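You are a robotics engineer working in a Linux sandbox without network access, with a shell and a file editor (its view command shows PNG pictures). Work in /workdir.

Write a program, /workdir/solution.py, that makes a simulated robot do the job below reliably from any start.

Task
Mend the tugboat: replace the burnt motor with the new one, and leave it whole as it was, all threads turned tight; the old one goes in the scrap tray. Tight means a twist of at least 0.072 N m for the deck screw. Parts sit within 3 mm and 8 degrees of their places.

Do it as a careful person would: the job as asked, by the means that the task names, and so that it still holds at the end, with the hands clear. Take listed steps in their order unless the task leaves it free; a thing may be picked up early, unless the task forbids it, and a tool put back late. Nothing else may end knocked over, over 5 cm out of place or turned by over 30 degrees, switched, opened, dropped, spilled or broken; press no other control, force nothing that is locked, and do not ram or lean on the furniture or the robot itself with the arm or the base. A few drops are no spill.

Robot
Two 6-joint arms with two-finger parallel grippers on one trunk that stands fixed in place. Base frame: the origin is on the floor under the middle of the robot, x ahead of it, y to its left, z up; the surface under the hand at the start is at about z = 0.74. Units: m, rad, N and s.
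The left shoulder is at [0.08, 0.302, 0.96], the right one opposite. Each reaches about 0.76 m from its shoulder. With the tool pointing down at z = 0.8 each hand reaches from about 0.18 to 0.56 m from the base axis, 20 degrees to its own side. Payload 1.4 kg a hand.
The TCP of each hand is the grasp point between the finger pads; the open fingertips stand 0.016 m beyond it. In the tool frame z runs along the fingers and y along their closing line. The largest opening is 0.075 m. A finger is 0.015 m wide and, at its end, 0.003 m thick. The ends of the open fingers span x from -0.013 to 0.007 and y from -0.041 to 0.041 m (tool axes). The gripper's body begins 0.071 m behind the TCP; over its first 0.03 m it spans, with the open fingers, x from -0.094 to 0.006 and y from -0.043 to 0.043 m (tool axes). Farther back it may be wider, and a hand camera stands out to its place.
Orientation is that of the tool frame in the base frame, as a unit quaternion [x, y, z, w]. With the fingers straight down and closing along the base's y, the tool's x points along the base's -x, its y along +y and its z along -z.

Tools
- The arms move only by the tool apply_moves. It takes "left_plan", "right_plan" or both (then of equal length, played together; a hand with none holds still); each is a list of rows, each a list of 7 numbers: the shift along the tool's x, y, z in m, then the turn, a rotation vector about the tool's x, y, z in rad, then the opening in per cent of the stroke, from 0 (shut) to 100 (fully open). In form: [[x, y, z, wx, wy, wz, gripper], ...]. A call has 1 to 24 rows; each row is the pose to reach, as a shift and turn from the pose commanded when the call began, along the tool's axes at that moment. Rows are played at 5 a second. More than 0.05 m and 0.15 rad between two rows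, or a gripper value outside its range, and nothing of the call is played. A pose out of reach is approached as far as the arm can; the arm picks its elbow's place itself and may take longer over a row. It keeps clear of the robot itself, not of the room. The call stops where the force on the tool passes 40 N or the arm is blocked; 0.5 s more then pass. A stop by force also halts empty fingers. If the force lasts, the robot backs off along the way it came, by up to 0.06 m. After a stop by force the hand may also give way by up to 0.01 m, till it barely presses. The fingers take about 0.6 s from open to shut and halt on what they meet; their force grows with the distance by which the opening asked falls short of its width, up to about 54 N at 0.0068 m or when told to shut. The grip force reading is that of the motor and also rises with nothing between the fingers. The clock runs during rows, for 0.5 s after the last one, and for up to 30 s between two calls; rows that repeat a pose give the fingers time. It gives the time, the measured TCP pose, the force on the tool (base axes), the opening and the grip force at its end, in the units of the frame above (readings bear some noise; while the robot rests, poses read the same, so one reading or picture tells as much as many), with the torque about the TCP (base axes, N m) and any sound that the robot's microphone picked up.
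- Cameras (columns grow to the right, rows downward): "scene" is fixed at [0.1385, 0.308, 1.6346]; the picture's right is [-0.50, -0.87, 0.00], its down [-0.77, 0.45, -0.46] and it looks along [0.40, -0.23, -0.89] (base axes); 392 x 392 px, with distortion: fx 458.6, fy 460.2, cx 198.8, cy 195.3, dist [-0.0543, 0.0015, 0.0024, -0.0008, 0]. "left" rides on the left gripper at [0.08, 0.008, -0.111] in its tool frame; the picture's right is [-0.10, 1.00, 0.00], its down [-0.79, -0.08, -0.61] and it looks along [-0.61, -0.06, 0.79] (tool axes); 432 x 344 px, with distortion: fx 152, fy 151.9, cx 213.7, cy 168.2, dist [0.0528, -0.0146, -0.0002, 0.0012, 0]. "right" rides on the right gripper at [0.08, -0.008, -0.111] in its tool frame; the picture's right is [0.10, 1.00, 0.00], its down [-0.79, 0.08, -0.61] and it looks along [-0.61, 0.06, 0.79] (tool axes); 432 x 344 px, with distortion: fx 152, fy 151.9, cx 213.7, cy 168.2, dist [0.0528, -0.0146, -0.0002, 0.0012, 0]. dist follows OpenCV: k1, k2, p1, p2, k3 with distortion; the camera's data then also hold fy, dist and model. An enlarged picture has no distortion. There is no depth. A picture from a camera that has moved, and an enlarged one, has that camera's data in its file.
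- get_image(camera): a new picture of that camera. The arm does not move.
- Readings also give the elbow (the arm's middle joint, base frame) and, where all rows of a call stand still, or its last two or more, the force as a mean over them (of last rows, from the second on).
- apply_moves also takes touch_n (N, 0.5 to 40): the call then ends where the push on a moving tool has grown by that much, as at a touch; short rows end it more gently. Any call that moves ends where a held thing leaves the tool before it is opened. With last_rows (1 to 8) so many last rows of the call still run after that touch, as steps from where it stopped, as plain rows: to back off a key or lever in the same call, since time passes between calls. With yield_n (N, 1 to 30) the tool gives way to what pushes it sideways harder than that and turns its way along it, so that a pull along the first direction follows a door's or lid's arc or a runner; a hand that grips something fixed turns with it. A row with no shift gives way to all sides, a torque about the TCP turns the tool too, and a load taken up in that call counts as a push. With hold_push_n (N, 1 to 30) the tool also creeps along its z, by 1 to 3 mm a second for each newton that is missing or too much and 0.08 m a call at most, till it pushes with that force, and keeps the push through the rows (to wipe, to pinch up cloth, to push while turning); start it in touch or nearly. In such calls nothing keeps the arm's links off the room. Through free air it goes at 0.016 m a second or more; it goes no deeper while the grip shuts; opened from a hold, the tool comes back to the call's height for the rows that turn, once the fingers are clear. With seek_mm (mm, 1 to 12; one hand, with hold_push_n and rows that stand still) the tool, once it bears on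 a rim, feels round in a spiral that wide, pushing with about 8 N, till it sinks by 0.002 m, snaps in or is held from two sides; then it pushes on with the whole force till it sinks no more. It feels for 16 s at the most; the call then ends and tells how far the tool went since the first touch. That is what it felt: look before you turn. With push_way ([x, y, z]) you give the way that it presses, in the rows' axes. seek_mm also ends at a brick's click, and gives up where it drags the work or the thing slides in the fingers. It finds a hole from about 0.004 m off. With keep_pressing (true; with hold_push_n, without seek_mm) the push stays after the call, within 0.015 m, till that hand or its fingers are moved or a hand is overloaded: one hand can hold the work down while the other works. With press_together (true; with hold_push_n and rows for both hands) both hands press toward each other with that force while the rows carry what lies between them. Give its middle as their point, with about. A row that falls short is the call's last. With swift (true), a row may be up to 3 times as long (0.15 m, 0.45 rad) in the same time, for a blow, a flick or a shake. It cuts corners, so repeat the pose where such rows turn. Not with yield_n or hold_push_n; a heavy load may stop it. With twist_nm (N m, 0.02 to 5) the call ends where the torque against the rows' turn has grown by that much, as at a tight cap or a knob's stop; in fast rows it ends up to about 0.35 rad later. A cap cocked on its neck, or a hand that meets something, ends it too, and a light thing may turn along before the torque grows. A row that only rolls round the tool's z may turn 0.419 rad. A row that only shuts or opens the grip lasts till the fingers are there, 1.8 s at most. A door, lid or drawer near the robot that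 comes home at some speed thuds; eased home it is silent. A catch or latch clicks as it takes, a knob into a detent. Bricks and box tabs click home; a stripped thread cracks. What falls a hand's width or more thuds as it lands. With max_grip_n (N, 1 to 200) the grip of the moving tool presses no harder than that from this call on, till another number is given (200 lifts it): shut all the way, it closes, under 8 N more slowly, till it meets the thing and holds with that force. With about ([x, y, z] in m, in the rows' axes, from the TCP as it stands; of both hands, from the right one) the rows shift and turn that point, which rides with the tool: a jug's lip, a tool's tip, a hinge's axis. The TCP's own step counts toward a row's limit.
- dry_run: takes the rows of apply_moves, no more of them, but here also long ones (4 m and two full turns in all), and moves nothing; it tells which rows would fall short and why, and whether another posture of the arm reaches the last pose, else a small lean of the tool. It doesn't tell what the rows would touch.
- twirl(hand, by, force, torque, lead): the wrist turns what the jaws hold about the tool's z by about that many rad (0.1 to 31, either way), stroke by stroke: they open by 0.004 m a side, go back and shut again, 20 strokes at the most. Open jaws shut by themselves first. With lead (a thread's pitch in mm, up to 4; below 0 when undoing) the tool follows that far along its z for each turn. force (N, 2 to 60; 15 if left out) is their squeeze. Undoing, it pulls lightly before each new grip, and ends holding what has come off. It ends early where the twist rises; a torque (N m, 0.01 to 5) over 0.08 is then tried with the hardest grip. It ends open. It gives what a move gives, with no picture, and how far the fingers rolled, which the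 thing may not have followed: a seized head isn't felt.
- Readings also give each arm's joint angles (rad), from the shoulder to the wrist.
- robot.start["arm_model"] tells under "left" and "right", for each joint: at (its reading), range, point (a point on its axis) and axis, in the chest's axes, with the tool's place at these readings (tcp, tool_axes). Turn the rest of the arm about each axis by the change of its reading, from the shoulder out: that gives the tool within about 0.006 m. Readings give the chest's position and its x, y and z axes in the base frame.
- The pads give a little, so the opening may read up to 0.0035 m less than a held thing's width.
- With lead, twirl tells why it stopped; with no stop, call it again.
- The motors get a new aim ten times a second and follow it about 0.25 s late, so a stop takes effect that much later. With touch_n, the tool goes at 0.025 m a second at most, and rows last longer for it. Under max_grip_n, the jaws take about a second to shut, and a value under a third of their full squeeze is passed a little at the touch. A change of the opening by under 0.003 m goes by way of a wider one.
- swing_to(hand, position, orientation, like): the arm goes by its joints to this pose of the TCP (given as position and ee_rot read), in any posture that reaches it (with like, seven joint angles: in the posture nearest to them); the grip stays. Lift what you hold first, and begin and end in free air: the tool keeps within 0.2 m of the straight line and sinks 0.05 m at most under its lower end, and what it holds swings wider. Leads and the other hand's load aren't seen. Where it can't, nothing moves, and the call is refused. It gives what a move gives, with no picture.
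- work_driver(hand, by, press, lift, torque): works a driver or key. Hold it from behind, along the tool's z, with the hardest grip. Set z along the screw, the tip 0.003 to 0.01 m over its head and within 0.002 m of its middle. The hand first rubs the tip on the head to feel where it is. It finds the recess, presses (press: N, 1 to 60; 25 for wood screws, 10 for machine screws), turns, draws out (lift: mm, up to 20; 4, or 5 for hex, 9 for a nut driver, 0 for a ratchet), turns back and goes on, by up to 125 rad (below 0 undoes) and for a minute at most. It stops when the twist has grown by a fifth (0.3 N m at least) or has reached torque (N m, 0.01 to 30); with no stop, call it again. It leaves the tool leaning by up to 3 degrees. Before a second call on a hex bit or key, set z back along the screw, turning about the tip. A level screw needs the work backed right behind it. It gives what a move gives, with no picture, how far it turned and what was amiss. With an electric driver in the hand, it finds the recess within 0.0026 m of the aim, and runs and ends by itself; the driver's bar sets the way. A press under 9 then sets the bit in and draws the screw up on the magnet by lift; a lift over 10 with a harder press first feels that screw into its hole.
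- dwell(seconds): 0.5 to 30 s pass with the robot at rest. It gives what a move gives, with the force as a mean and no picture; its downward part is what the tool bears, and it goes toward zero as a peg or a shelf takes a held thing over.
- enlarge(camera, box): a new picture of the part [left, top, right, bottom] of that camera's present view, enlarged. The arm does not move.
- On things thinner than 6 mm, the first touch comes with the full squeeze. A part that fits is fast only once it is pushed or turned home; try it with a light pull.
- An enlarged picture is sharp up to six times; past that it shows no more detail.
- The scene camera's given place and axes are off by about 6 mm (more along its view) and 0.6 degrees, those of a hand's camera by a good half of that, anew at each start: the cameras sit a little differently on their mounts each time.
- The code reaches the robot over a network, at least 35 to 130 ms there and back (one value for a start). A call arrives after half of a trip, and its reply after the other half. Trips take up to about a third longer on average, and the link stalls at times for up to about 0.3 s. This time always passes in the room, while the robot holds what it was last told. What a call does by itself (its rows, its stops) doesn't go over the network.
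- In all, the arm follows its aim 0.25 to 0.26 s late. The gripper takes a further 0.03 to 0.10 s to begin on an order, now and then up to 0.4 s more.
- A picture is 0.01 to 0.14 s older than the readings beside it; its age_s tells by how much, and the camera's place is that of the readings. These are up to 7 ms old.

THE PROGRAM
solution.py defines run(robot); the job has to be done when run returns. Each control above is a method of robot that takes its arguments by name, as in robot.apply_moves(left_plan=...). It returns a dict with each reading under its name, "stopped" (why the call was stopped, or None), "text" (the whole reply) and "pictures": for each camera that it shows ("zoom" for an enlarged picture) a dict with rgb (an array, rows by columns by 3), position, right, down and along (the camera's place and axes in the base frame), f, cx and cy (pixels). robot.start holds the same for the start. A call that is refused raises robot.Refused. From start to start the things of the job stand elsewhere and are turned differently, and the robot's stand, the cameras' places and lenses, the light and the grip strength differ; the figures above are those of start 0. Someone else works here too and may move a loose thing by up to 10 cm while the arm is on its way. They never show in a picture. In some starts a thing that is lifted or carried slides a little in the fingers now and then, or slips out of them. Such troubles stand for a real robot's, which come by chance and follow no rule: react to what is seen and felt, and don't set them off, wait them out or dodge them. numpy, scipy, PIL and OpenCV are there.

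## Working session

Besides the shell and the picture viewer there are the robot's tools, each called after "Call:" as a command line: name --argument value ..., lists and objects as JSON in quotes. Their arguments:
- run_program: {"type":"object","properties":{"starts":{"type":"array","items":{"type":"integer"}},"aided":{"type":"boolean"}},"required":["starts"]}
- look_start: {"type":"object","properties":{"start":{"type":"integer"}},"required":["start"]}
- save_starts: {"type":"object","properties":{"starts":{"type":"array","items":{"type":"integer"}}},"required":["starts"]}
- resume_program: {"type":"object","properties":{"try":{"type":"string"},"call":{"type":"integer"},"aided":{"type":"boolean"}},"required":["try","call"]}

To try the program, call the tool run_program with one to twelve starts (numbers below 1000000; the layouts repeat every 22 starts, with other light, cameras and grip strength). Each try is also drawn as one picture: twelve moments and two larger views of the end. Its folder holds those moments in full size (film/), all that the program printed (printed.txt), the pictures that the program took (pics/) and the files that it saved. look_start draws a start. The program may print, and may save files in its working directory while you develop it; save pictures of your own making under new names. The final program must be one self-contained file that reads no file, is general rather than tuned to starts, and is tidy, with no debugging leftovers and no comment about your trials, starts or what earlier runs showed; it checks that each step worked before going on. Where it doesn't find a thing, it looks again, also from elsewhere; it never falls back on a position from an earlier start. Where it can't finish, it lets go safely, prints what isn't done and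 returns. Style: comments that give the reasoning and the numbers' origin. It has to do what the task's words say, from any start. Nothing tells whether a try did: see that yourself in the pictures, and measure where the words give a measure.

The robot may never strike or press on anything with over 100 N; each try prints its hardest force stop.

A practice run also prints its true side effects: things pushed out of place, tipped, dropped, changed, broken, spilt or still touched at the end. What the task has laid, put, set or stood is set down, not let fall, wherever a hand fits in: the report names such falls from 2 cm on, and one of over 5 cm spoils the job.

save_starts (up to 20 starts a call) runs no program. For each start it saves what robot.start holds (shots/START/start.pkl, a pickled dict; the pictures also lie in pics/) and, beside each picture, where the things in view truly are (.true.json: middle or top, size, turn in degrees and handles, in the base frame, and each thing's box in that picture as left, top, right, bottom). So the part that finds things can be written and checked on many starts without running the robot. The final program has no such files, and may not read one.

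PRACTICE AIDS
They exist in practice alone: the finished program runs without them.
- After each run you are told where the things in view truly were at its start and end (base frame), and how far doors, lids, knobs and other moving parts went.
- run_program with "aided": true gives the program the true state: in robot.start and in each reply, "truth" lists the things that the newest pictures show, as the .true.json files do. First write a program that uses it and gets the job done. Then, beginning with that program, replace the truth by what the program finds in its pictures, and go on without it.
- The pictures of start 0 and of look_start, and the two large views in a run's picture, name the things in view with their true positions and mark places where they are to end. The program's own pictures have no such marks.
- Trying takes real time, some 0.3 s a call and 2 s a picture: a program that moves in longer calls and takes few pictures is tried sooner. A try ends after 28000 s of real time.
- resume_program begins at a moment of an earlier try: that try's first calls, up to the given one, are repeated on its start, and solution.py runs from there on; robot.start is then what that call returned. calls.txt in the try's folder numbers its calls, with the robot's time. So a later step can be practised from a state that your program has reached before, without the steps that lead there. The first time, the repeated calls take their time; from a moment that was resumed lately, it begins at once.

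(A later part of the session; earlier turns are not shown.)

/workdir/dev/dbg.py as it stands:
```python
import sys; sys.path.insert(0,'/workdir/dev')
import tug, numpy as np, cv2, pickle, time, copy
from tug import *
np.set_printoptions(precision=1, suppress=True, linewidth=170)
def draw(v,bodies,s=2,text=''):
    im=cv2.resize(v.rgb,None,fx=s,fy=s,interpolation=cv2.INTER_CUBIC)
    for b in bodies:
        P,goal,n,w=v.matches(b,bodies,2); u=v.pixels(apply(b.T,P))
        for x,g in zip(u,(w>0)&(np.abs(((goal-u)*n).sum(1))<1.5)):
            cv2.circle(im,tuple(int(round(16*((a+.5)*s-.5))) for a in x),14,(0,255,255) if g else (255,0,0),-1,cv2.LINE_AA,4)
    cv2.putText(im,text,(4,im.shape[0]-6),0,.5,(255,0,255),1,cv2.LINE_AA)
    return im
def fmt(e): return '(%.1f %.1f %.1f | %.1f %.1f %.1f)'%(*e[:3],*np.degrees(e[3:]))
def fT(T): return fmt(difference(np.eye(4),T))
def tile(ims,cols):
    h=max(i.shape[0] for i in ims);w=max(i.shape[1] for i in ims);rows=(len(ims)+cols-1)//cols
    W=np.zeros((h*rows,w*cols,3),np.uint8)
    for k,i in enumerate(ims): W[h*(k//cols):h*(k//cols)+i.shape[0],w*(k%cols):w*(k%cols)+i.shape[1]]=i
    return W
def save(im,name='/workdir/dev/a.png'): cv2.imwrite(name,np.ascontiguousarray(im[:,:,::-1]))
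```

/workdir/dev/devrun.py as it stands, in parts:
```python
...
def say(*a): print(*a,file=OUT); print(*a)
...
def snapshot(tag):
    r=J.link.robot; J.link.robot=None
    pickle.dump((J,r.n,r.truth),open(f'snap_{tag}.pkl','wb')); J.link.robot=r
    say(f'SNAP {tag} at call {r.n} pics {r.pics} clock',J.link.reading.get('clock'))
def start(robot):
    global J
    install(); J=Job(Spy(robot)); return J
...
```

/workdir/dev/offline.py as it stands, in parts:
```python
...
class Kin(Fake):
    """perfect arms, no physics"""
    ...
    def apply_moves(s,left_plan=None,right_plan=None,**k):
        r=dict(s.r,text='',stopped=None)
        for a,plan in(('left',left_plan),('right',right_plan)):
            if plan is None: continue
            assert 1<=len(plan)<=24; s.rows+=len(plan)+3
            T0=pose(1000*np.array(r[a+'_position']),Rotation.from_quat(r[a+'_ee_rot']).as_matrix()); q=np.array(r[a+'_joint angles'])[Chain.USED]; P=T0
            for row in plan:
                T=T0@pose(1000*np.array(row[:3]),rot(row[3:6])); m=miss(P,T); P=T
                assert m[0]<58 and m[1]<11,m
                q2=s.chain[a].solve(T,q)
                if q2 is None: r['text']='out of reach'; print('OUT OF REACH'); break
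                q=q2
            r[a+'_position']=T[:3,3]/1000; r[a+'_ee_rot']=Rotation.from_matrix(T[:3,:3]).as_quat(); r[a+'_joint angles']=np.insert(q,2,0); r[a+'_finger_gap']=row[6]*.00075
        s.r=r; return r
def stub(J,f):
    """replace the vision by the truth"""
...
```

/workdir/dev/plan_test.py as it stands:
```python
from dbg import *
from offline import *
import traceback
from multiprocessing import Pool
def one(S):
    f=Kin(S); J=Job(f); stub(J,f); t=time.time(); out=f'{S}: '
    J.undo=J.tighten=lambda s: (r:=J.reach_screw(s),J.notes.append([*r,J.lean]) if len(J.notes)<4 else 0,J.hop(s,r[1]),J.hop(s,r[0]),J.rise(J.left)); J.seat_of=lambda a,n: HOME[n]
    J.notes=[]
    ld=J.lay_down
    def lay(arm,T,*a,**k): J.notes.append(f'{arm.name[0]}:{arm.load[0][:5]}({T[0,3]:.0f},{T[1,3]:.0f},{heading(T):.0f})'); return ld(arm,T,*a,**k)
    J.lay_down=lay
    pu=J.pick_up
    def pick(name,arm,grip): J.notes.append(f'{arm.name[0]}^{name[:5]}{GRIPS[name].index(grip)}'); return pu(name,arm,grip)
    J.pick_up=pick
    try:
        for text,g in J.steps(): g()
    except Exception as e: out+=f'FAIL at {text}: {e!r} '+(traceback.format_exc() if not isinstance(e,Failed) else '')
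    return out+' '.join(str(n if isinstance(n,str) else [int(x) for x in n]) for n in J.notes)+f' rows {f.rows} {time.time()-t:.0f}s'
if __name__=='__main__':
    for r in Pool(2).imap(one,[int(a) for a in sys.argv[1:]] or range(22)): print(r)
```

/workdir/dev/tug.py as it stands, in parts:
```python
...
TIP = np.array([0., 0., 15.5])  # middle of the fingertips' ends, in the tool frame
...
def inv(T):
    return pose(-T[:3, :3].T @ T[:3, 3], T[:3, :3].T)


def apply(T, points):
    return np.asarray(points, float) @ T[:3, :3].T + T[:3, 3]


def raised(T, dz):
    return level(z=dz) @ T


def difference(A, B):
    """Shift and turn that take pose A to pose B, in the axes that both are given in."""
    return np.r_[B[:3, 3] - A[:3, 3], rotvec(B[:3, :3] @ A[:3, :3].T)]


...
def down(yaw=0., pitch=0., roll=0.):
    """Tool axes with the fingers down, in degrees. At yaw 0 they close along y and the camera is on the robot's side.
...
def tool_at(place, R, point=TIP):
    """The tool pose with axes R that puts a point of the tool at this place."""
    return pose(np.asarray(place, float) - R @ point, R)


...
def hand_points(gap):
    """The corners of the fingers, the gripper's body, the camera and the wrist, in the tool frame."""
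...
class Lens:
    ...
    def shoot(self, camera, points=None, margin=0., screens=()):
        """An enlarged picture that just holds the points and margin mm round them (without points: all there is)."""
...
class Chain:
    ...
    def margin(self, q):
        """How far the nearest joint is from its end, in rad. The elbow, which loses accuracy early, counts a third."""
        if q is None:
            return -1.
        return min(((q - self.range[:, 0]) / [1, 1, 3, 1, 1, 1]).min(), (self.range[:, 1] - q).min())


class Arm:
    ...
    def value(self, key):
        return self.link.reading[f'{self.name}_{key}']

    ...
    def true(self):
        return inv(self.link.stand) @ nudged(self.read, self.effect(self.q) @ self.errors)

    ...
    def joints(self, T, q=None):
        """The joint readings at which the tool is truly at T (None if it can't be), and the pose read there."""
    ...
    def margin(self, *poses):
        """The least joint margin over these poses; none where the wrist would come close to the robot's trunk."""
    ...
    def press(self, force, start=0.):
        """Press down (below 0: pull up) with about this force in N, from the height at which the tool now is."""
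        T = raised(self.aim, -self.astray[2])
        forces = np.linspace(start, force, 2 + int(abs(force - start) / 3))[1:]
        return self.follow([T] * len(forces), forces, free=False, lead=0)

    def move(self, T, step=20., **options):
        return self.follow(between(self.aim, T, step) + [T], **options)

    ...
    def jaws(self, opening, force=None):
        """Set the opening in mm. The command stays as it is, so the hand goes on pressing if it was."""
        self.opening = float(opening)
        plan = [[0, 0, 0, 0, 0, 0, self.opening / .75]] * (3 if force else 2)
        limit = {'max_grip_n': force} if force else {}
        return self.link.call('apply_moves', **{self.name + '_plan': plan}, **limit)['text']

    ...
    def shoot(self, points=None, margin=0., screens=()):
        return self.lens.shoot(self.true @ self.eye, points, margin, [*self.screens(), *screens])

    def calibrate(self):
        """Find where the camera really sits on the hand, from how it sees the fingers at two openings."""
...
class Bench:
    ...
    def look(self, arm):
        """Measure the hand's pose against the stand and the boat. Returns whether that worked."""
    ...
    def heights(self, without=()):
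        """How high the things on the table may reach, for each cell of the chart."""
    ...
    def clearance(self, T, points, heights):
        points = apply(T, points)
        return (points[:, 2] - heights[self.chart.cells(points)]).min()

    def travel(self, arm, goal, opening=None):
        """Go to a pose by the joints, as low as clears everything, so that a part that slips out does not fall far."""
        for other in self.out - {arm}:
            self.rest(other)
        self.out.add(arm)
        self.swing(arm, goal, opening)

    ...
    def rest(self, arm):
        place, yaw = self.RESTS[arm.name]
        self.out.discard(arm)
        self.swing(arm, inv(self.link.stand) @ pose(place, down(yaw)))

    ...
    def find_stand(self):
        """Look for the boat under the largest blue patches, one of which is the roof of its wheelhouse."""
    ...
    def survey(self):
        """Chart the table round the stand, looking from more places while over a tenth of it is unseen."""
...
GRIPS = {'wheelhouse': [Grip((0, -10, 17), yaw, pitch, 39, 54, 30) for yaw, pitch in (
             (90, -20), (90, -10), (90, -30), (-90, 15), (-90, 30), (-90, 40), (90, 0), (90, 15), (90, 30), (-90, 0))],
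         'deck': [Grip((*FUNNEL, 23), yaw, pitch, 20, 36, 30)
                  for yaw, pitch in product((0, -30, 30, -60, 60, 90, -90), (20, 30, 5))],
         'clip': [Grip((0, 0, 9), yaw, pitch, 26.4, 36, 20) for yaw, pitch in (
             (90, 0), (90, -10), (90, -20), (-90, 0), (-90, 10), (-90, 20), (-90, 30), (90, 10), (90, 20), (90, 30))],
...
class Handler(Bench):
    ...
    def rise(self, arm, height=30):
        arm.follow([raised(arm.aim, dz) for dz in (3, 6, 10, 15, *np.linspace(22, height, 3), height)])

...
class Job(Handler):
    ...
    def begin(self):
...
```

```bash
cd /workdir/dev; sed -i "s/assert m\[0\]<58 and m\[1\]<11,m/assert m[0]<58*(3 if k.get('swift') else 1) and m[1]<11*(3 if k.get('swift') else 1),m/" offline.py
sed -i "s/traceback.format_exc() if not/traceback.format_exc()[-300:] if not/" plan_test.py; time python3 plan_test.py | cut -c1-420 | head -40
```

```text
0: l:wheel(-94,36,0) [-87, 62, 20] [-95, 55, 20] l:deck(-190,36,0) l:clip(-78,116,0) l:burnt(65,-204,120) l^new m12 l^clip0 l^deck2 l^wheel0 rows 1516 6s
1: l:wheel(-94,36,0) [-87, 62, 20] [-92, 57, 20] l:deck(-190,36,0) l:clip(-78,116,0) l:burnt(-14,148,0) l^burnt8 l:burnt(49,-209,-140) l^new m22 l:new m(-14,148,0) l^new m0 l^clip0 l^deck0 l^wheel0 rows 1689 42s
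2: l:wheel(-94,36,0) [-90, 60, 20] [-95, 35, 20] l:deck(-190,84,0) l:clip(-78,116,0) l:burnt(-14,148,0) l^burnt31 l:burnt(66,-210,60) l^new m0 l^clip0 l^deck0 l^wheel0 rows 1640 36s
3: l:wheel(-94,36,0) [-95, 55, 20] [-112, 37, 20] l:deck(98,52,0) l:clip(-78,116,0) l:burnt(-14,148,0) l^burnt13 l:burnt(-15,-236,20) r^new m42 r:new m(-94,-60,0) l^new m9 l^clip2 l^deck1 l^wheel4 rows 1774 37s
4: l:wheel(-94,4,0) [-90, 60, 20] [-100, 50, 20] l:deck(-78,196,0) l:clip(18,164,0) l:burnt(-190,36,0) l^burnt9 l:burnt(2,-220,40) l^new m0 l^clip0 l^deck0 l^wheel0 rows 1613 26s
5: l:wheel(-94,36,0) [-87, 62, 20] [-92, 57, 20] l:deck(-190,36,0) l:clip(-78,116,0) l:burnt(0,-208,-140) l^new m43 l:new m(-94,-60,60) l^new m9 l^clip0 l^deck0 l^wheel0 rows 1644 9s
6: l:wheel(-94,36,0) [-75, 65, 20] [-75, 40, 20] l:deck(-190,36,0) l:clip(-78,116,0) l:burnt(-14,148,0) l^burnt12 l:burnt(-10,-248,-160) l^new m8 l^clip2 l^deck0 l^wheel2 rows 1702 31s
7: l:wheel(-94,84,0) [-97, 52, 20] [-90, 20, 28] l:deck(-190,84,0) l:clip(-46,164,0) l:burnt(-94,-92,-30) r^burnt0 r:burnt(47,-219,20) l^new m13 l^clip1 l^deck0 l^wheel5 rows 1650 42s
8: l:wheel(-94,36,0) [-87, 62, 20] [-92, 57, 20] l:deck(-190,36,0) l:clip(-78,116,0) l:burnt(-14,148,0) l^burnt12 l:burnt(86,-285,-140) l^new m12 l^clip0 l^deck0 l^wheel0 rows 1574 26s
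9: l:wheel(-94,36,0) [-87, 62, 20] [-95, 55, 20] l:deck(98,36,0) l:clip(-78,116,0) l:burnt(-14,148,0) l^burnt12 l:burnt(158,-249,-140) l^new m31 l^clip0 l^deck0 l^wheel0 rows 1631 34s
10: FAIL at put the new motor in: Failed('neither hand can take the new motor where it lies') l:wheel(-94,36,0) [-90, 60, 20] [-95, 35, 20] l:deck(-190,36,0) l:clip(-78,116,0) l:burnt(-94,-44,-90) r^burnt12 r:burnt(100,-227,-100) rows 915 49s
11: l:wheel(-94,36,0) [-87, 62, 20] [-92, 57, 20] l:deck(-190,36,0) l:clip(-78,116,0) l:burnt(-14,148,0) l^burnt12 l:burnt(108,-200,-120) l^new m31 l^clip0 l^deck0 l^wheel0 rows 1617 41s
12: l:wheel(-94,36,0) [-87, 62, 20] [-92, 57, 20] l:deck(-190,36,0) l:clip(-78,116,0) l:burnt(-94,-60,-30) r^burnt20 r:burnt(151,-263,-80) r^new m55 r:new m(-94,-44,90) l^new m9 l^clip0 l^deck0 l^wheel0 rows 1789 51s
13: l:wheel(-94,36,0) [-95, 55, 20] [-112, 37, 20] l:deck(98,52,0) l:clip(-78,116,0) l:burnt(-94,-60,0) r^burnt0 r:burnt(63,-318,0) l^new m67 l:new m(-78,-44,90) l^new m9 l^clip2 l^deck1 l^wheel4 rows 1765 38s
14: l:wheel(-94,36,0) [-90, 60, 20] [-95, 55, 20] l:deck(-190,36,0) l:clip(-78,116,0) l:burnt(-14,148,0) l^burnt12 l:burnt(74,-266,-140) l^new m31 l^clip0 l^deck0 l^wheel0 rows 1600 31s
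15: l:wheel(-94,36,0) [-87, 62, 20] [-92, 57, 20] l:deck(98,36,0) l:clip(-78,116,0) l:burnt(-14,148,0) l^burnt8 l:burnt(116,-175,-140) l^new m12 l^clip0 l^deck0 l^wheel0 rows 1589 35s
16: l:wheel(-94,36,0) [-87, 62, 20] [-92, 57, 20] l:deck(98,36,0) l:clip(-78,116,0) l:burnt(-14,148,0) l^burnt20 l:burnt(160,-260,-140) l^new m12 l^clip0 l^deck0 l^wheel0 rows 1570 40s
17: l:wheel(-94,36,0) [-90, 60, 20] [-100, 50, 20] l:deck(-190,36,0) l:clip(-78,116,0) l:burnt(-14,148,0) l^burnt20 l:burnt(54,-282,-140) l^new m44 l:new m(-94,-60,-30) l^new m0 l^clip0 l^deck0 l^wheel0 rows 1691 50s
18: l:wheel(-94,36,0) [-87, 62, 20] [-92, 57, 20] l:deck(-190,36,0) l:clip(-78,116,0) l:burnt(-14,148,0) l^burnt13 l:burnt(82,-249,40) l^new m86 l:new m(-14,164,30) l^new m4 l^clip0 l^deck0 l^wheel0 rows 1752 52s
19: l:wheel(-94,36,0) [-87, 62, 20] [-92, 57, 20] l:deck(98,36,0) l:clip(-78,116,0) l:burnt(-14,148,0) l^burnt20 l:burnt(126,-295,-140) l^new m76 l:new m(-46,180,0) l^new m0 l^clip0 l^deck0 l^wheel0 rows 1692 45s
20: l:wheel(-94,36,0) [-92, 57, 20] [-97, 52, 20] l:deck(-190,36,0) l:clip(-78,116,0) l:burnt(-14,148,0) l^burnt12 l:burnt(17,-262,-140) l^new m91 l:new m(-94,-60,90) l^new m9 l^clip0 l^deck0 l^wheel2 rows 1722 36s
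21: l:wheel(-94,116,0) [-87, 62, 20] [-92, 57, 20] l:deck(-174,-12,0) l:clip(-14,164,0) l:burnt(-94,-76,-30) l^burnt12 l:burnt(81,-209,-120) l^new m0 l^clip0 l^deck0 l^wheel0 rows 1547 41s
real	6m45.661s
user	13m12.787s
sys	0m2.358s
```

```bash
cd /workdir/dev; cat > t.py <<'E'
from dbg import *
from offline import *
np.set_printoptions(precision=3)
f=Kin(10); J=Job(f); stub(J,f); J.begin(); a=J.left; c=a.chain
print(c.zero,c.range,c.points,c.axes,c.tool,sep='\n'); print('in tool',apply(inv(c.tool),c.points),c.axes@c.tool[:3,:3],sep='\n')
T=J.loose['new motor']; h=J.heights(['new motor']); print(fT(T))
R=[]
for arm in (J.left,J.right):
  for i,g in enumerate(GRIPS['new motor']):
    m=arm.margin(T@g.pose,raised(T@g.pose,36))
    if m>-.1: print(arm.name,i,g.skew,'m %.2f'%m,'clear %.1f'%J.clearance(T@g.pose,hand_points(g.opening),h),arm.joints(T@g.pose)[0])
E
python3 t.py
```

```text
[-0.661  0.07   1.818  1.256  1.578 -0.651]
[[-2.583  3.019]
 [-1.536  2.059]
 [ 0.5    3.054]
 [-1.536  1.536]
 [ 0.035  3.107]
 [-2.059  2.059]]
[[  59.96   299.988  919.1  ]
 [  75.762  312.285  960.   ]
 [  90.465  323.682 1223.3  ]
 [ 288.996  477.942 1203.8  ]
 [ 320.     502.136 1129.7  ]
 [ 288.596  478.042 1094.5  ]]
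[[ 0.     0.    -1.   ]
 [-0.614  0.79   0.   ]
 [-0.614  0.79   0.   ]
 [-0.614  0.79   0.   ]
 [ 0.79   0.614 -0.002]
 [ 0.006 -0.004  1.   ]]
[[ -1.     -0.01   -0.007 243.696]
 [ -0.01    1.      0.004 478.151]
 [  0.006   0.004  -1.    963.8  ]
 [  0.      0.      0.      1.   ]]
in tool
[[ 185.182 -176.549   45.136]
 [ 169.525 -164.23     4.187]
 [ 156.417 -151.837 -259.152]
 [ -43.74     0.387 -240.289]
 [ -75.46    23.955 -166.29 ]
 [ -44.049    0.018 -130.989]]
[[-0.006 -0.004  1.   ]
 [ 0.606  0.795  0.007]
 [ 0.606  0.795  0.007]
 [ 0.606  0.795  0.007]
 [-0.795  0.606 -0.   ]
 [ 0.    -0.    -1.   ]]
(151.4 -50.8 7.5 | 0.0 0.0 175.0)
left 73 40 m 0.02 clear 2.0 [ 0.336  1.41   0.587  0.411  1.122 -0.449]
left 75 55 m 0.11 clear -40.2 [ 0.381  1.288  0.854  0.188  1.337 -0.216]
left 77 72 m 0.14 clear -73.2 [0.437 1.26  0.918 0.126 1.598 0.024]
left 91 0 m 0.09 clear -73.2 [0.497 1.317 0.79  0.24  1.871 0.283]
right 85 -40 m -0.01 clear -13.7 [ 0.437  1.481  0.455  0.398  1.314 -0.239]
right 87 -55 m 0.04 clear 2.0 [ 0.482  1.393  0.642  0.269  1.54  -0.028]
right 89 -72 m 0.01 clear -40.2 [0.533 1.442 0.538 0.348 1.797 0.208]
```

```bash
cd /workdir; sed -i "s/    say(f'SNAP {tag}/    (say if tag in('fail',13) else print)(f'SNAP {tag}/" dev/devrun.py; cat > solution.py <<'E'
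import sys; sys.path.insert(0,'/workdir/dev')
import devrun as D
from dbg import *
def run(robot):
    J=D.start(robot); arm=J.left
    for a in (J.right,arm): J.rest(a)
    J.find_stand(); arm.calibrate(); J.right.calibrate(); J.survey()
    arm.jaws(40)
    for pitch in (30,48,55,62):
        T=tool_at((105,150,0),down(5,pitch)) if 0 else tool_at((-75,120,0),down(-5,pitch))
        if arm.margin(raised(T,50),T)<0.02: T=tool_at((100,-60,0),down(-25,pitch))
        D.say(pitch,fT(T),arm.margin(T))
        J.travel(arm,raised(T,60)); J.look(arm); arm.move(raised(T,30),5)
        for k in range(30):
            z=arm.true[2,3]; arm.press(10,10)
            if z-arm.true[2,3]<.5: break
        D.say(pitch,'tip',apply(arm.true,TIP),'lowest',apply(arm.true,hand_points(40))[:,2].min(),arm.value('force'),arm.value('torque'),k)
        J.scene.shoot(inv(J.link.stand)@J.scene.pose,apply(arm.true,hand_points(40)),10)
        J.rise(arm,50)
E
```

```text
(no output)
```

Call:
run_program --starts '[6]' --aided true

```text
start 6: the program ran to its end; ended at 63 s after 56 calls; force stops 4, the hardest at 53 N; side effects: none; picture: runs/047_start6/film.png
truly, at the start (base frame, m): tugboat hull middle [0.565, 0.176, 0.775], turned -90.0 degrees; new motor middle [0.481, 0.088, 0.748], turned -73.0 degrees; boat deck middle [0.565, 0.176, 0.805], turned -90.0 degrees; wheelhouse middle [0.565, 0.154, 0.808], turned -90.0 degrees; scrap tray top [0.555, -0.072, 0.744], turned -87.0 degrees; cross screwdriver middle [0.423, -0.049, 0.755], turned -110.0 degrees; scrap tray middle [0.555, -0.072, 0.752], turned -87.0 degrees
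truly, at the end (base frame, m): tugboat hull middle [0.565, 0.176, 0.775], turned -90.0 degrees; new motor middle [0.481, 0.088, 0.748], turned -73.0 degrees; boat deck middle [0.565, 0.176, 0.805], turned -90.0 degrees; wheelhouse middle [0.565, 0.154, 0.808], turned -90.0 degrees; scrap tray top [0.555, -0.072, 0.744], turned -87.0 degrees; screw tray middle [0.675, 0.38, 0.746], turned -90.0 degrees; cross screwdriver middle [0.423, -0.049, 0.755], turned -110.0 degrees; scrap tray middle [0.555, -0.072, 0.752], turned -87.0 degrees; tugboat leaflet middle [0.853, 0.229, 0.873], turned -96.0 degrees
30 (-82.7 120.7 13.4 | 6.5 149.9 -1.8) 0.523060153313088
30 tip [-91.7 119.9   2.5] lowest -0.1855771466948397 [-8.8, -0.3, 17.2] [0.25, -0.06, 0.05] 8
48 (-86.5 121.0 10.4 | 5.8 131.9 -2.6) 0.627881958917253
48 tip [-99.3 119.3   3. ] lowest -1.2321202200624874 [-7.6, 0.2, 21.0] [0.35, 0.06, 0.17] 4
55 (-87.6 121.1 8.9 | 5.5 124.9 -2.8) 0.5585792636099198
55 tip [-95.7 119.1   5. ] lowest 0.28166491314596875 [-7.2, -1.5, 17.8] [0.25, 0.04, 0.15] 4
62 (-88.6 121.2 7.3 | 5.1 117.9 -3.1) 0.2744966474757897
62 tip [-87.  121.    7.5] lowest -16.93147871528152 [-3.7, 0.1, 5.0] [0.08, 0.11, 0.09] 1
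```

```bash
cd /workdir; grep -v '^ *v[0-9]' runs/047_start6/log.txt | tail -42 | cut -c1-190; ls runs/047_start6/pics | tail -8
```

```text
   #15 jaws left tip [-292.   258.4  224.5] off (-2.3 1.8 0.0 | 0.2 0.5 0.0) F [-0.5  0.4  0.1] M [0.03, 0.02, -0.03] gap 39.9 ff 0.1
30 (-82.7 120.7 13.4 | 6.5 149.9 -1.8) 0.523060153313088
#15 travel left (-82.7 120.7 73.4 | 6.5 149.9 -1.8)
   #18 move left tip [-77.1 120.6  28.7] off (-2.0 0.6 -1.2 | 0.0 0.7 0.0) F [-6.  -0.1  2. ] M [0.01, 0.09, 0.08] gap 39.9 ff 0.1
   #19 press(10, 10) left tip [-87.  120.1  21.9] off (-11.4 0.1 -6.5 | 0.1 2.6 0.1) F [-5.5  0.3  2.2] M [-0.03, -0.08, 0.02] gap 39.9 ff 0.1
   #20 press(10, 10) left tip [-92.3 119.7  13.4] off (-16.3 -0.3 -8.0 | 0.0 4.0 0.1) F [-0.2 -0.1  2.2] M [0.0, 0.1, 0.02] gap 39.9 ff 0.1
   #21 press(10, 10) left tip [-92.5 119.6   5. ] off (-16.5 -0.4 -7.9 | 0.0 4.1 0.1) F [-0.3  0.2  3.2] M [-0.05, 0.12, -0.01] gap 39.9 ff 0.0
   #22 press(10, 10) left tip [-91.9 120.1   2.6] off (-15.9 0.1 -1.9 | 0.1 4.0 0.1) F [-7.2  0.2 20.3] M [0.31, 0.18, 0.14] gap 39.9 ff 0.1
   #23 press(10, 10) left tip [-92.  120.6   1.4] off (-16.0 0.5 -0.7 | 0.2 4.0 0.2) F [-9.  -1.  29.9] M [0.13, 0.25, 0.01] gap 39.9 ff 0.1
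   #24 press(10, 10) left tip [-92.7 120.5   0.2] off (-16.7 0.4 -0.7 | 0.3 4.2 0.2) F [-12.2  -0.3  29.7] M [0.18, 0.04, 0.05] gap 39.9 ff 0.1
   #25 press(10, 10) left tip [-93.3 119.7  -0.9] off (-17.2 -0.3 -0.6 | 0.2 4.3 0.0) F [-9.4 -0.1 31. ] M [0.17, 0.22, 0.03] gap 39.9 ff 0.0
   #26 press(10, 10) left tip [-94.1 120.9  -2.9] off (-18.0 0.8 -1.4 | 0.3 4.6 0.2) F [-14.6   0.4  34. ] M [0.13, 0.01, 0.02] gap 39.9 ff 0.0
   #27 ! stopped in row 1 (left hand): the force on the tool passed its limit at 40 N (the readings are from after the stop); the commanded pose is now the measured one
   #27 press(10, 10) left tip [-91.7 119.9   2.5] off (0.0 0.0 0.0 | 0.0 0.0 0.0) F [-8.8 -0.3 17.2] M [0.25, -0.06, 0.05] gap 39.9 ff 0.0
30 tip [-91.7 119.9   2.5] lowest -0.1855771466948397 [-8.8, -0.3, 17.2] [0.25, -0.06, 0.05] 8
48 (-86.5 121.0 10.4 | 5.8 131.9 -2.6) 0.627881958917253
#29 travel left (-86.5 121.0 70.4 | 5.8 131.9 -2.6)
   #32 move left tip [-78.7 118.9  27.2] off (-3.6 -1.1 -2.6 | -0.4 0.8 0.2) F [ 0.  -0.7  2.9] M [0.03, 0.13, 0.07] gap 39.9 ff 0.0
   #33 press(10, 10) left tip [-92.5 118.9  12.1] off (-16.7 -1.1 -14.3 | -0.4 4.4 0.3) F [-3.3 -0.3  2.3] M [0.0, -0.1, -0.01] gap 39.9 ff 0.2
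   #34 ! stopped in row 1 (left hand): the force on the tool passed its limit at 40 N (the readings are from after the stop); the commanded pose is now the measured one
   #34 press(10, 10) left tip [-97.3 118.2   5.6] off (0.0 0.0 0.0 | 0.0 0.0 0.0) F [-3.2 -0.3  2.5] M [0.2, -0.05, 0.15] gap 39.9 ff 0.0
   #35 press(10, 10) left tip [-99.  119.6   4.2] off (-1.7 1.3 -1.4 | -0.0 0.1 0.1) F [ 0.1 -0.3  9.4] M [0.18, 0.0, 0.1] gap 39.9 ff 0.0
   #36 press(10, 10) left tip [-99.2 119.8   3.3] off (-1.9 1.5 -0.9 | 0.2 0.1 0.1) F [-5.6 -0.1 18.4] M [0.28, 0.09, 0.14] gap 39.9 ff 0.1
   #37 press(10, 10) left tip [-99.3 119.3   3. ] off (-2.0 1.0 -0.3 | 0.3 0.1 0.0) F [-7.6  0.2 21. ] M [0.35, 0.06, 0.17] gap 39.9 ff 0.0
48 tip [-99.3 119.3   3. ] lowest -1.2321202200624874 [-7.6, 0.2, 21.0] [0.35, 0.06, 0.17] 4
55 (-87.6 121.1 8.9 | 5.5 124.9 -2.8) 0.5585792636099198
#39 travel left (-87.6 121.1 68.9 | 5.5 124.9 -2.8)
   #42 move left tip [-79.5 119.9  26.9] off (-4.4 -0.1 -3.0 | -0.1 0.7 -0.0) F [-4.   0.8  4.3] M [-0.03, 0.11, 0.06] gap 39.9 ff 0.1
   #43 press(10, 10) left tip [-93.3 119.    7.5] off (-17.5 -1.0 -18.3 | -0.2 5.0 -0.0) F [-4.2  1.1  4.5] M [0.03, -0.26, 0.04] gap 39.9 ff 0.0
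   #44 ! stopped in row 1 (left hand): the force on the tool passed its limit at 51 N (the readings are from after the stop); the commanded pose is now the measured one
   #44 press(10, 10) left tip [-93.3 120.    7. ] off (0.0 0.0 0.0 | 0.0 0.0 0.0) F [-3.8 -0.4  5.5] M [0.26, 0.1, 0.2] gap 39.9 ff 0.1
   #45 press(10, 10) left tip [-95.6 118.2   6.1] off (-2.2 -1.8 -0.9 | 0.1 0.3 -0.2) F [-1.4 -1.1  7.6] M [0.08, -0.14, 0.05] gap 39.9 ff 0.0
   #46 press(10, 10) left tip [-95.8 118.9   5.3] off (-2.4 -1.1 -0.8 | 0.2 0.3 -0.1) F [-5.  -0.1 15.5] M [0.16, 0.03, 0.09] gap 39.9 ff 0.0
   #47 press(10, 10) left tip [-95.7 119.1   5. ] off (-2.4 -0.9 -0.2 | 0.2 0.1 -0.2) F [-7.2 -1.5 17.8] M [0.25, 0.04, 0.15] gap 39.9 ff 0.0
55 tip [-95.7 119.1   5. ] lowest 0.28166491314596875 [-7.2, -1.5, 17.8] [0.25, 0.04, 0.15] 4
62 (-88.6 121.2 7.3 | 5.1 117.9 -3.1) 0.2744966474757897
#49 travel left (-88.6 121.2 67.3 | 5.1 117.9 -3.1)
   #52 move left tip [-77.1 120.4  26.3] off (-1.9 0.4 -3.5 | -0.4 1.0 0.2) F [-3.3  0.2  3.7] M [0.05, 0.13, 0.05] gap 39.9 ff 0.1
   #53 press(10, 10) left tip [-89.3 120.6   7.5] off (-13.7 0.5 -17.7 | -0.3 4.7 0.4) F [-2.5 -0.3  2.1] M [0.07, -0.06, 0.1] gap 39.9 ff 0.1
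   #54 ! stopped in row 1 (left hand): the force on the tool passed its limit at 53 N (the readings are from after the stop); the commanded pose is now the measured one
   #54 press(10, 10) left tip [-87.  121.    7.5] off (0.0 0.0 0.0 | 0.0 0.0 0.0) F [-3.7  0.1  5. ] M [0.08, 0.11, 0.09] gap 39.9 ff 0.0
62 tip [-87.  121.    7.5] lowest -16.93147871528152 [-3.7, 0.1, 5.0] [0.08, 0.11, 0.09] 1
049_zoom.json
049_zoom.png
057_zoom.json
057_zoom.png
061_zoom.json
061_zoom.png
065_zoom.json
065_zoom.png
```

View /workdir/runs/047_start6/film.png

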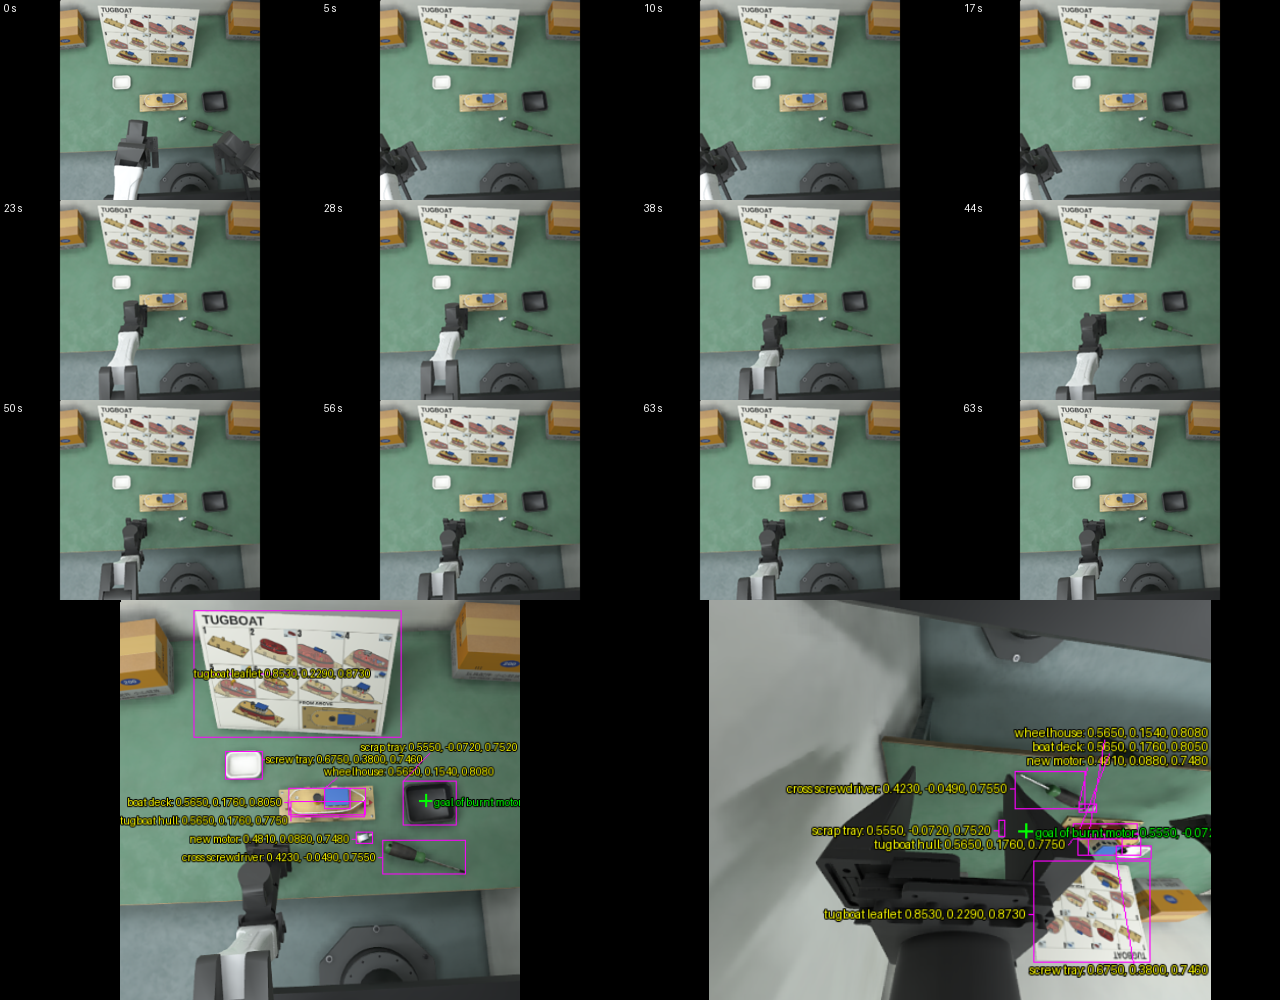

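```bash
cd /workdir; cat > solution.py <<'E'
import sys; sys.path.insert(0,'/workdir/dev')
import devrun as D
from dbg import *
def run(robot):
    J=D.start(robot); arm=J.right
    for a in (J.right,J.left): J.rest(a)
    J.find_stand(); J.left.calibrate(); J.right.calibrate(); J.survey()
    arm.jaws(40)
    for pitch in (40,55,60,66):
        T=tool_at((190,-400,0),down(8,pitch))
        D.say(pitch,fT(T),arm.margin(T))
        J.travel(arm,raised(T,70)); arm.move(raised(T,45),5); out=[]
        for k in range(25):
            z=apply(arm.true,TIP)[2]; arm.move(raised(arm.aim,-2.5),1.3,free=False); out.append(z-apply(arm.true,TIP)[2])
            if k>2 and sum(out[-2:])<1.5: break
        D.say(np.array(out))
        D.say(pitch,'tip',apply(arm.true,TIP),'lowest',apply(arm.true,hand_points(40))[:,2].min(),arm.value('force'),arm.value('torque'),fmt(difference(arm.aim,arm.true)))
        J.scene.shoot(inv(J.link.stand)@J.scene.pose,apply(arm.true,hand_points(40)),10)
        J.rise(arm,50)
E
```

```text
(no output)
```

Call:
run_program --starts '[0]' --aided true

```text
start 0: the program ran to its end; ended at 123 s after 98 calls; force stops 2, the hardest at 44 N; side effects: none; picture: runs/048_start0/film.png
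truly, at the start (base frame, m): tugboat hull middle [0.415, 0.176, 0.775], turned -90.0 degrees; new motor middle [0.506, 0.098, 0.748], turned 62.0 degrees; boat deck middle [0.415, 0.176, 0.805], turned -90.0 degrees; wheelhouse middle [0.415, 0.154, 0.808], turned -90.0 degrees; scrap tray top [0.48, -0.028, 0.744], turned -88.0 degrees; cross screwdriver middle [0.303, 0.042, 0.755], turned -109.0 degrees; screw tray middle [0.525, 0.38, 0.746], turned -90.0 degrees; scrap tray middle [0.48, -0.028, 0.752], turned -88.0 degrees; tugboat leaflet middle [0.707, 0.152, 0.873], turned -99.0 degrees
truly, at the end (base frame, m): tugboat hull middle [0.415, 0.176, 0.775], turned -90.0 degrees; new motor middle [0.506, 0.098, 0.748], turned 62.0 degrees; boat deck middle [0.415, 0.176, 0.805], turned -90.0 degrees; deck screw middle [0.424, 0.246, 0.789], turned -90.0 degrees; wheelhouse middle [0.415, 0.154, 0.808], turned -90.0 degrees; scrap tray top [0.48, -0.028, 0.744], turned -88.0 degrees; small parts carton middle [0.805, -0.28, 0.805], turned -95.0 degrees; scrap tray middle [0.48, -0.028, 0.752], turned -88.0 degrees; screw tray middle [0.525, 0.38, 0.746], turned -90.0 degrees; tugboat leaflet middle [0.707, 0.152, 0.873], turned -99.0 degrees; cross screwdriver middle [0.303, 0.042, 0.755], turned -109.0 degrees
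40 (180.1 -401.4 11.9 | -9.8 139.7 3.6) 0.36393717165853356
[2.9 0.8 3.9 0.7 2.7 3.6 2.6 2.9 1.3 3.1 2.1 2.1 2.2 2.7 3.  1.7 1.  0.5 0.5]
40 tip [ 188.2 -399.2    3. ] lowest -1.0009871449262135 [-9.1, -1.4, 19.6] [-0.28, 0.21, -0.05] (-1.7 0.9 5.5 | -0.4 0.4 -0.5)
55 (177.4 -401.8 8.9 | -8.7 124.8 4.5) 0.46199393494658264
[1.7 3.9 3.3 0.9 3.4 2.1 2.4 1.6 0.1 3.9 2.9 2.9 2.9 0.4 3.  1.7 0.2 0.4]
55 tip [ 195.2 -398.1    6.1] lowest -11.052681133769639 [-10.2, -1.6, 10.6] [-0.07, 0.14, -0.12] (5.1 1.9 5.9 | 0.3 -0.9 -0.1)
60 (176.7 -401.9 7.8 | -8.4 119.8 4.8) 0.48434661609678226
[ 3.8  2.1  0.7  4.2  2.1  1.6  2.9  3.1  3.4  1.9  1.1  0.6  1.1  1.6  1.3  1.9  3.2 -5.4]
60 tip [ 191.3 -397.3   14.7] lowest -12.169102539600999 [-5.3, -2.1, 16.1] [-0.3, 3.04, 0.22] (0.0 0.0 0.0 | 0.0 0.0 0.0)
66 (176.0 -402.0 6.3 | -8.0 113.8 5.2) 0.5040920325466077
[ 2.3  2.5  2.6  2.1  2.3  1.8  1.8 -1.1]
66 tip [ 189.5 -399.6   32.4] lowest -8.80995280385882 [0.4, -0.6, 8.4] [-0.2, 2.19, 0.1] (0.0 0.0 0.0 | 0.0 0.0 0.0)
```

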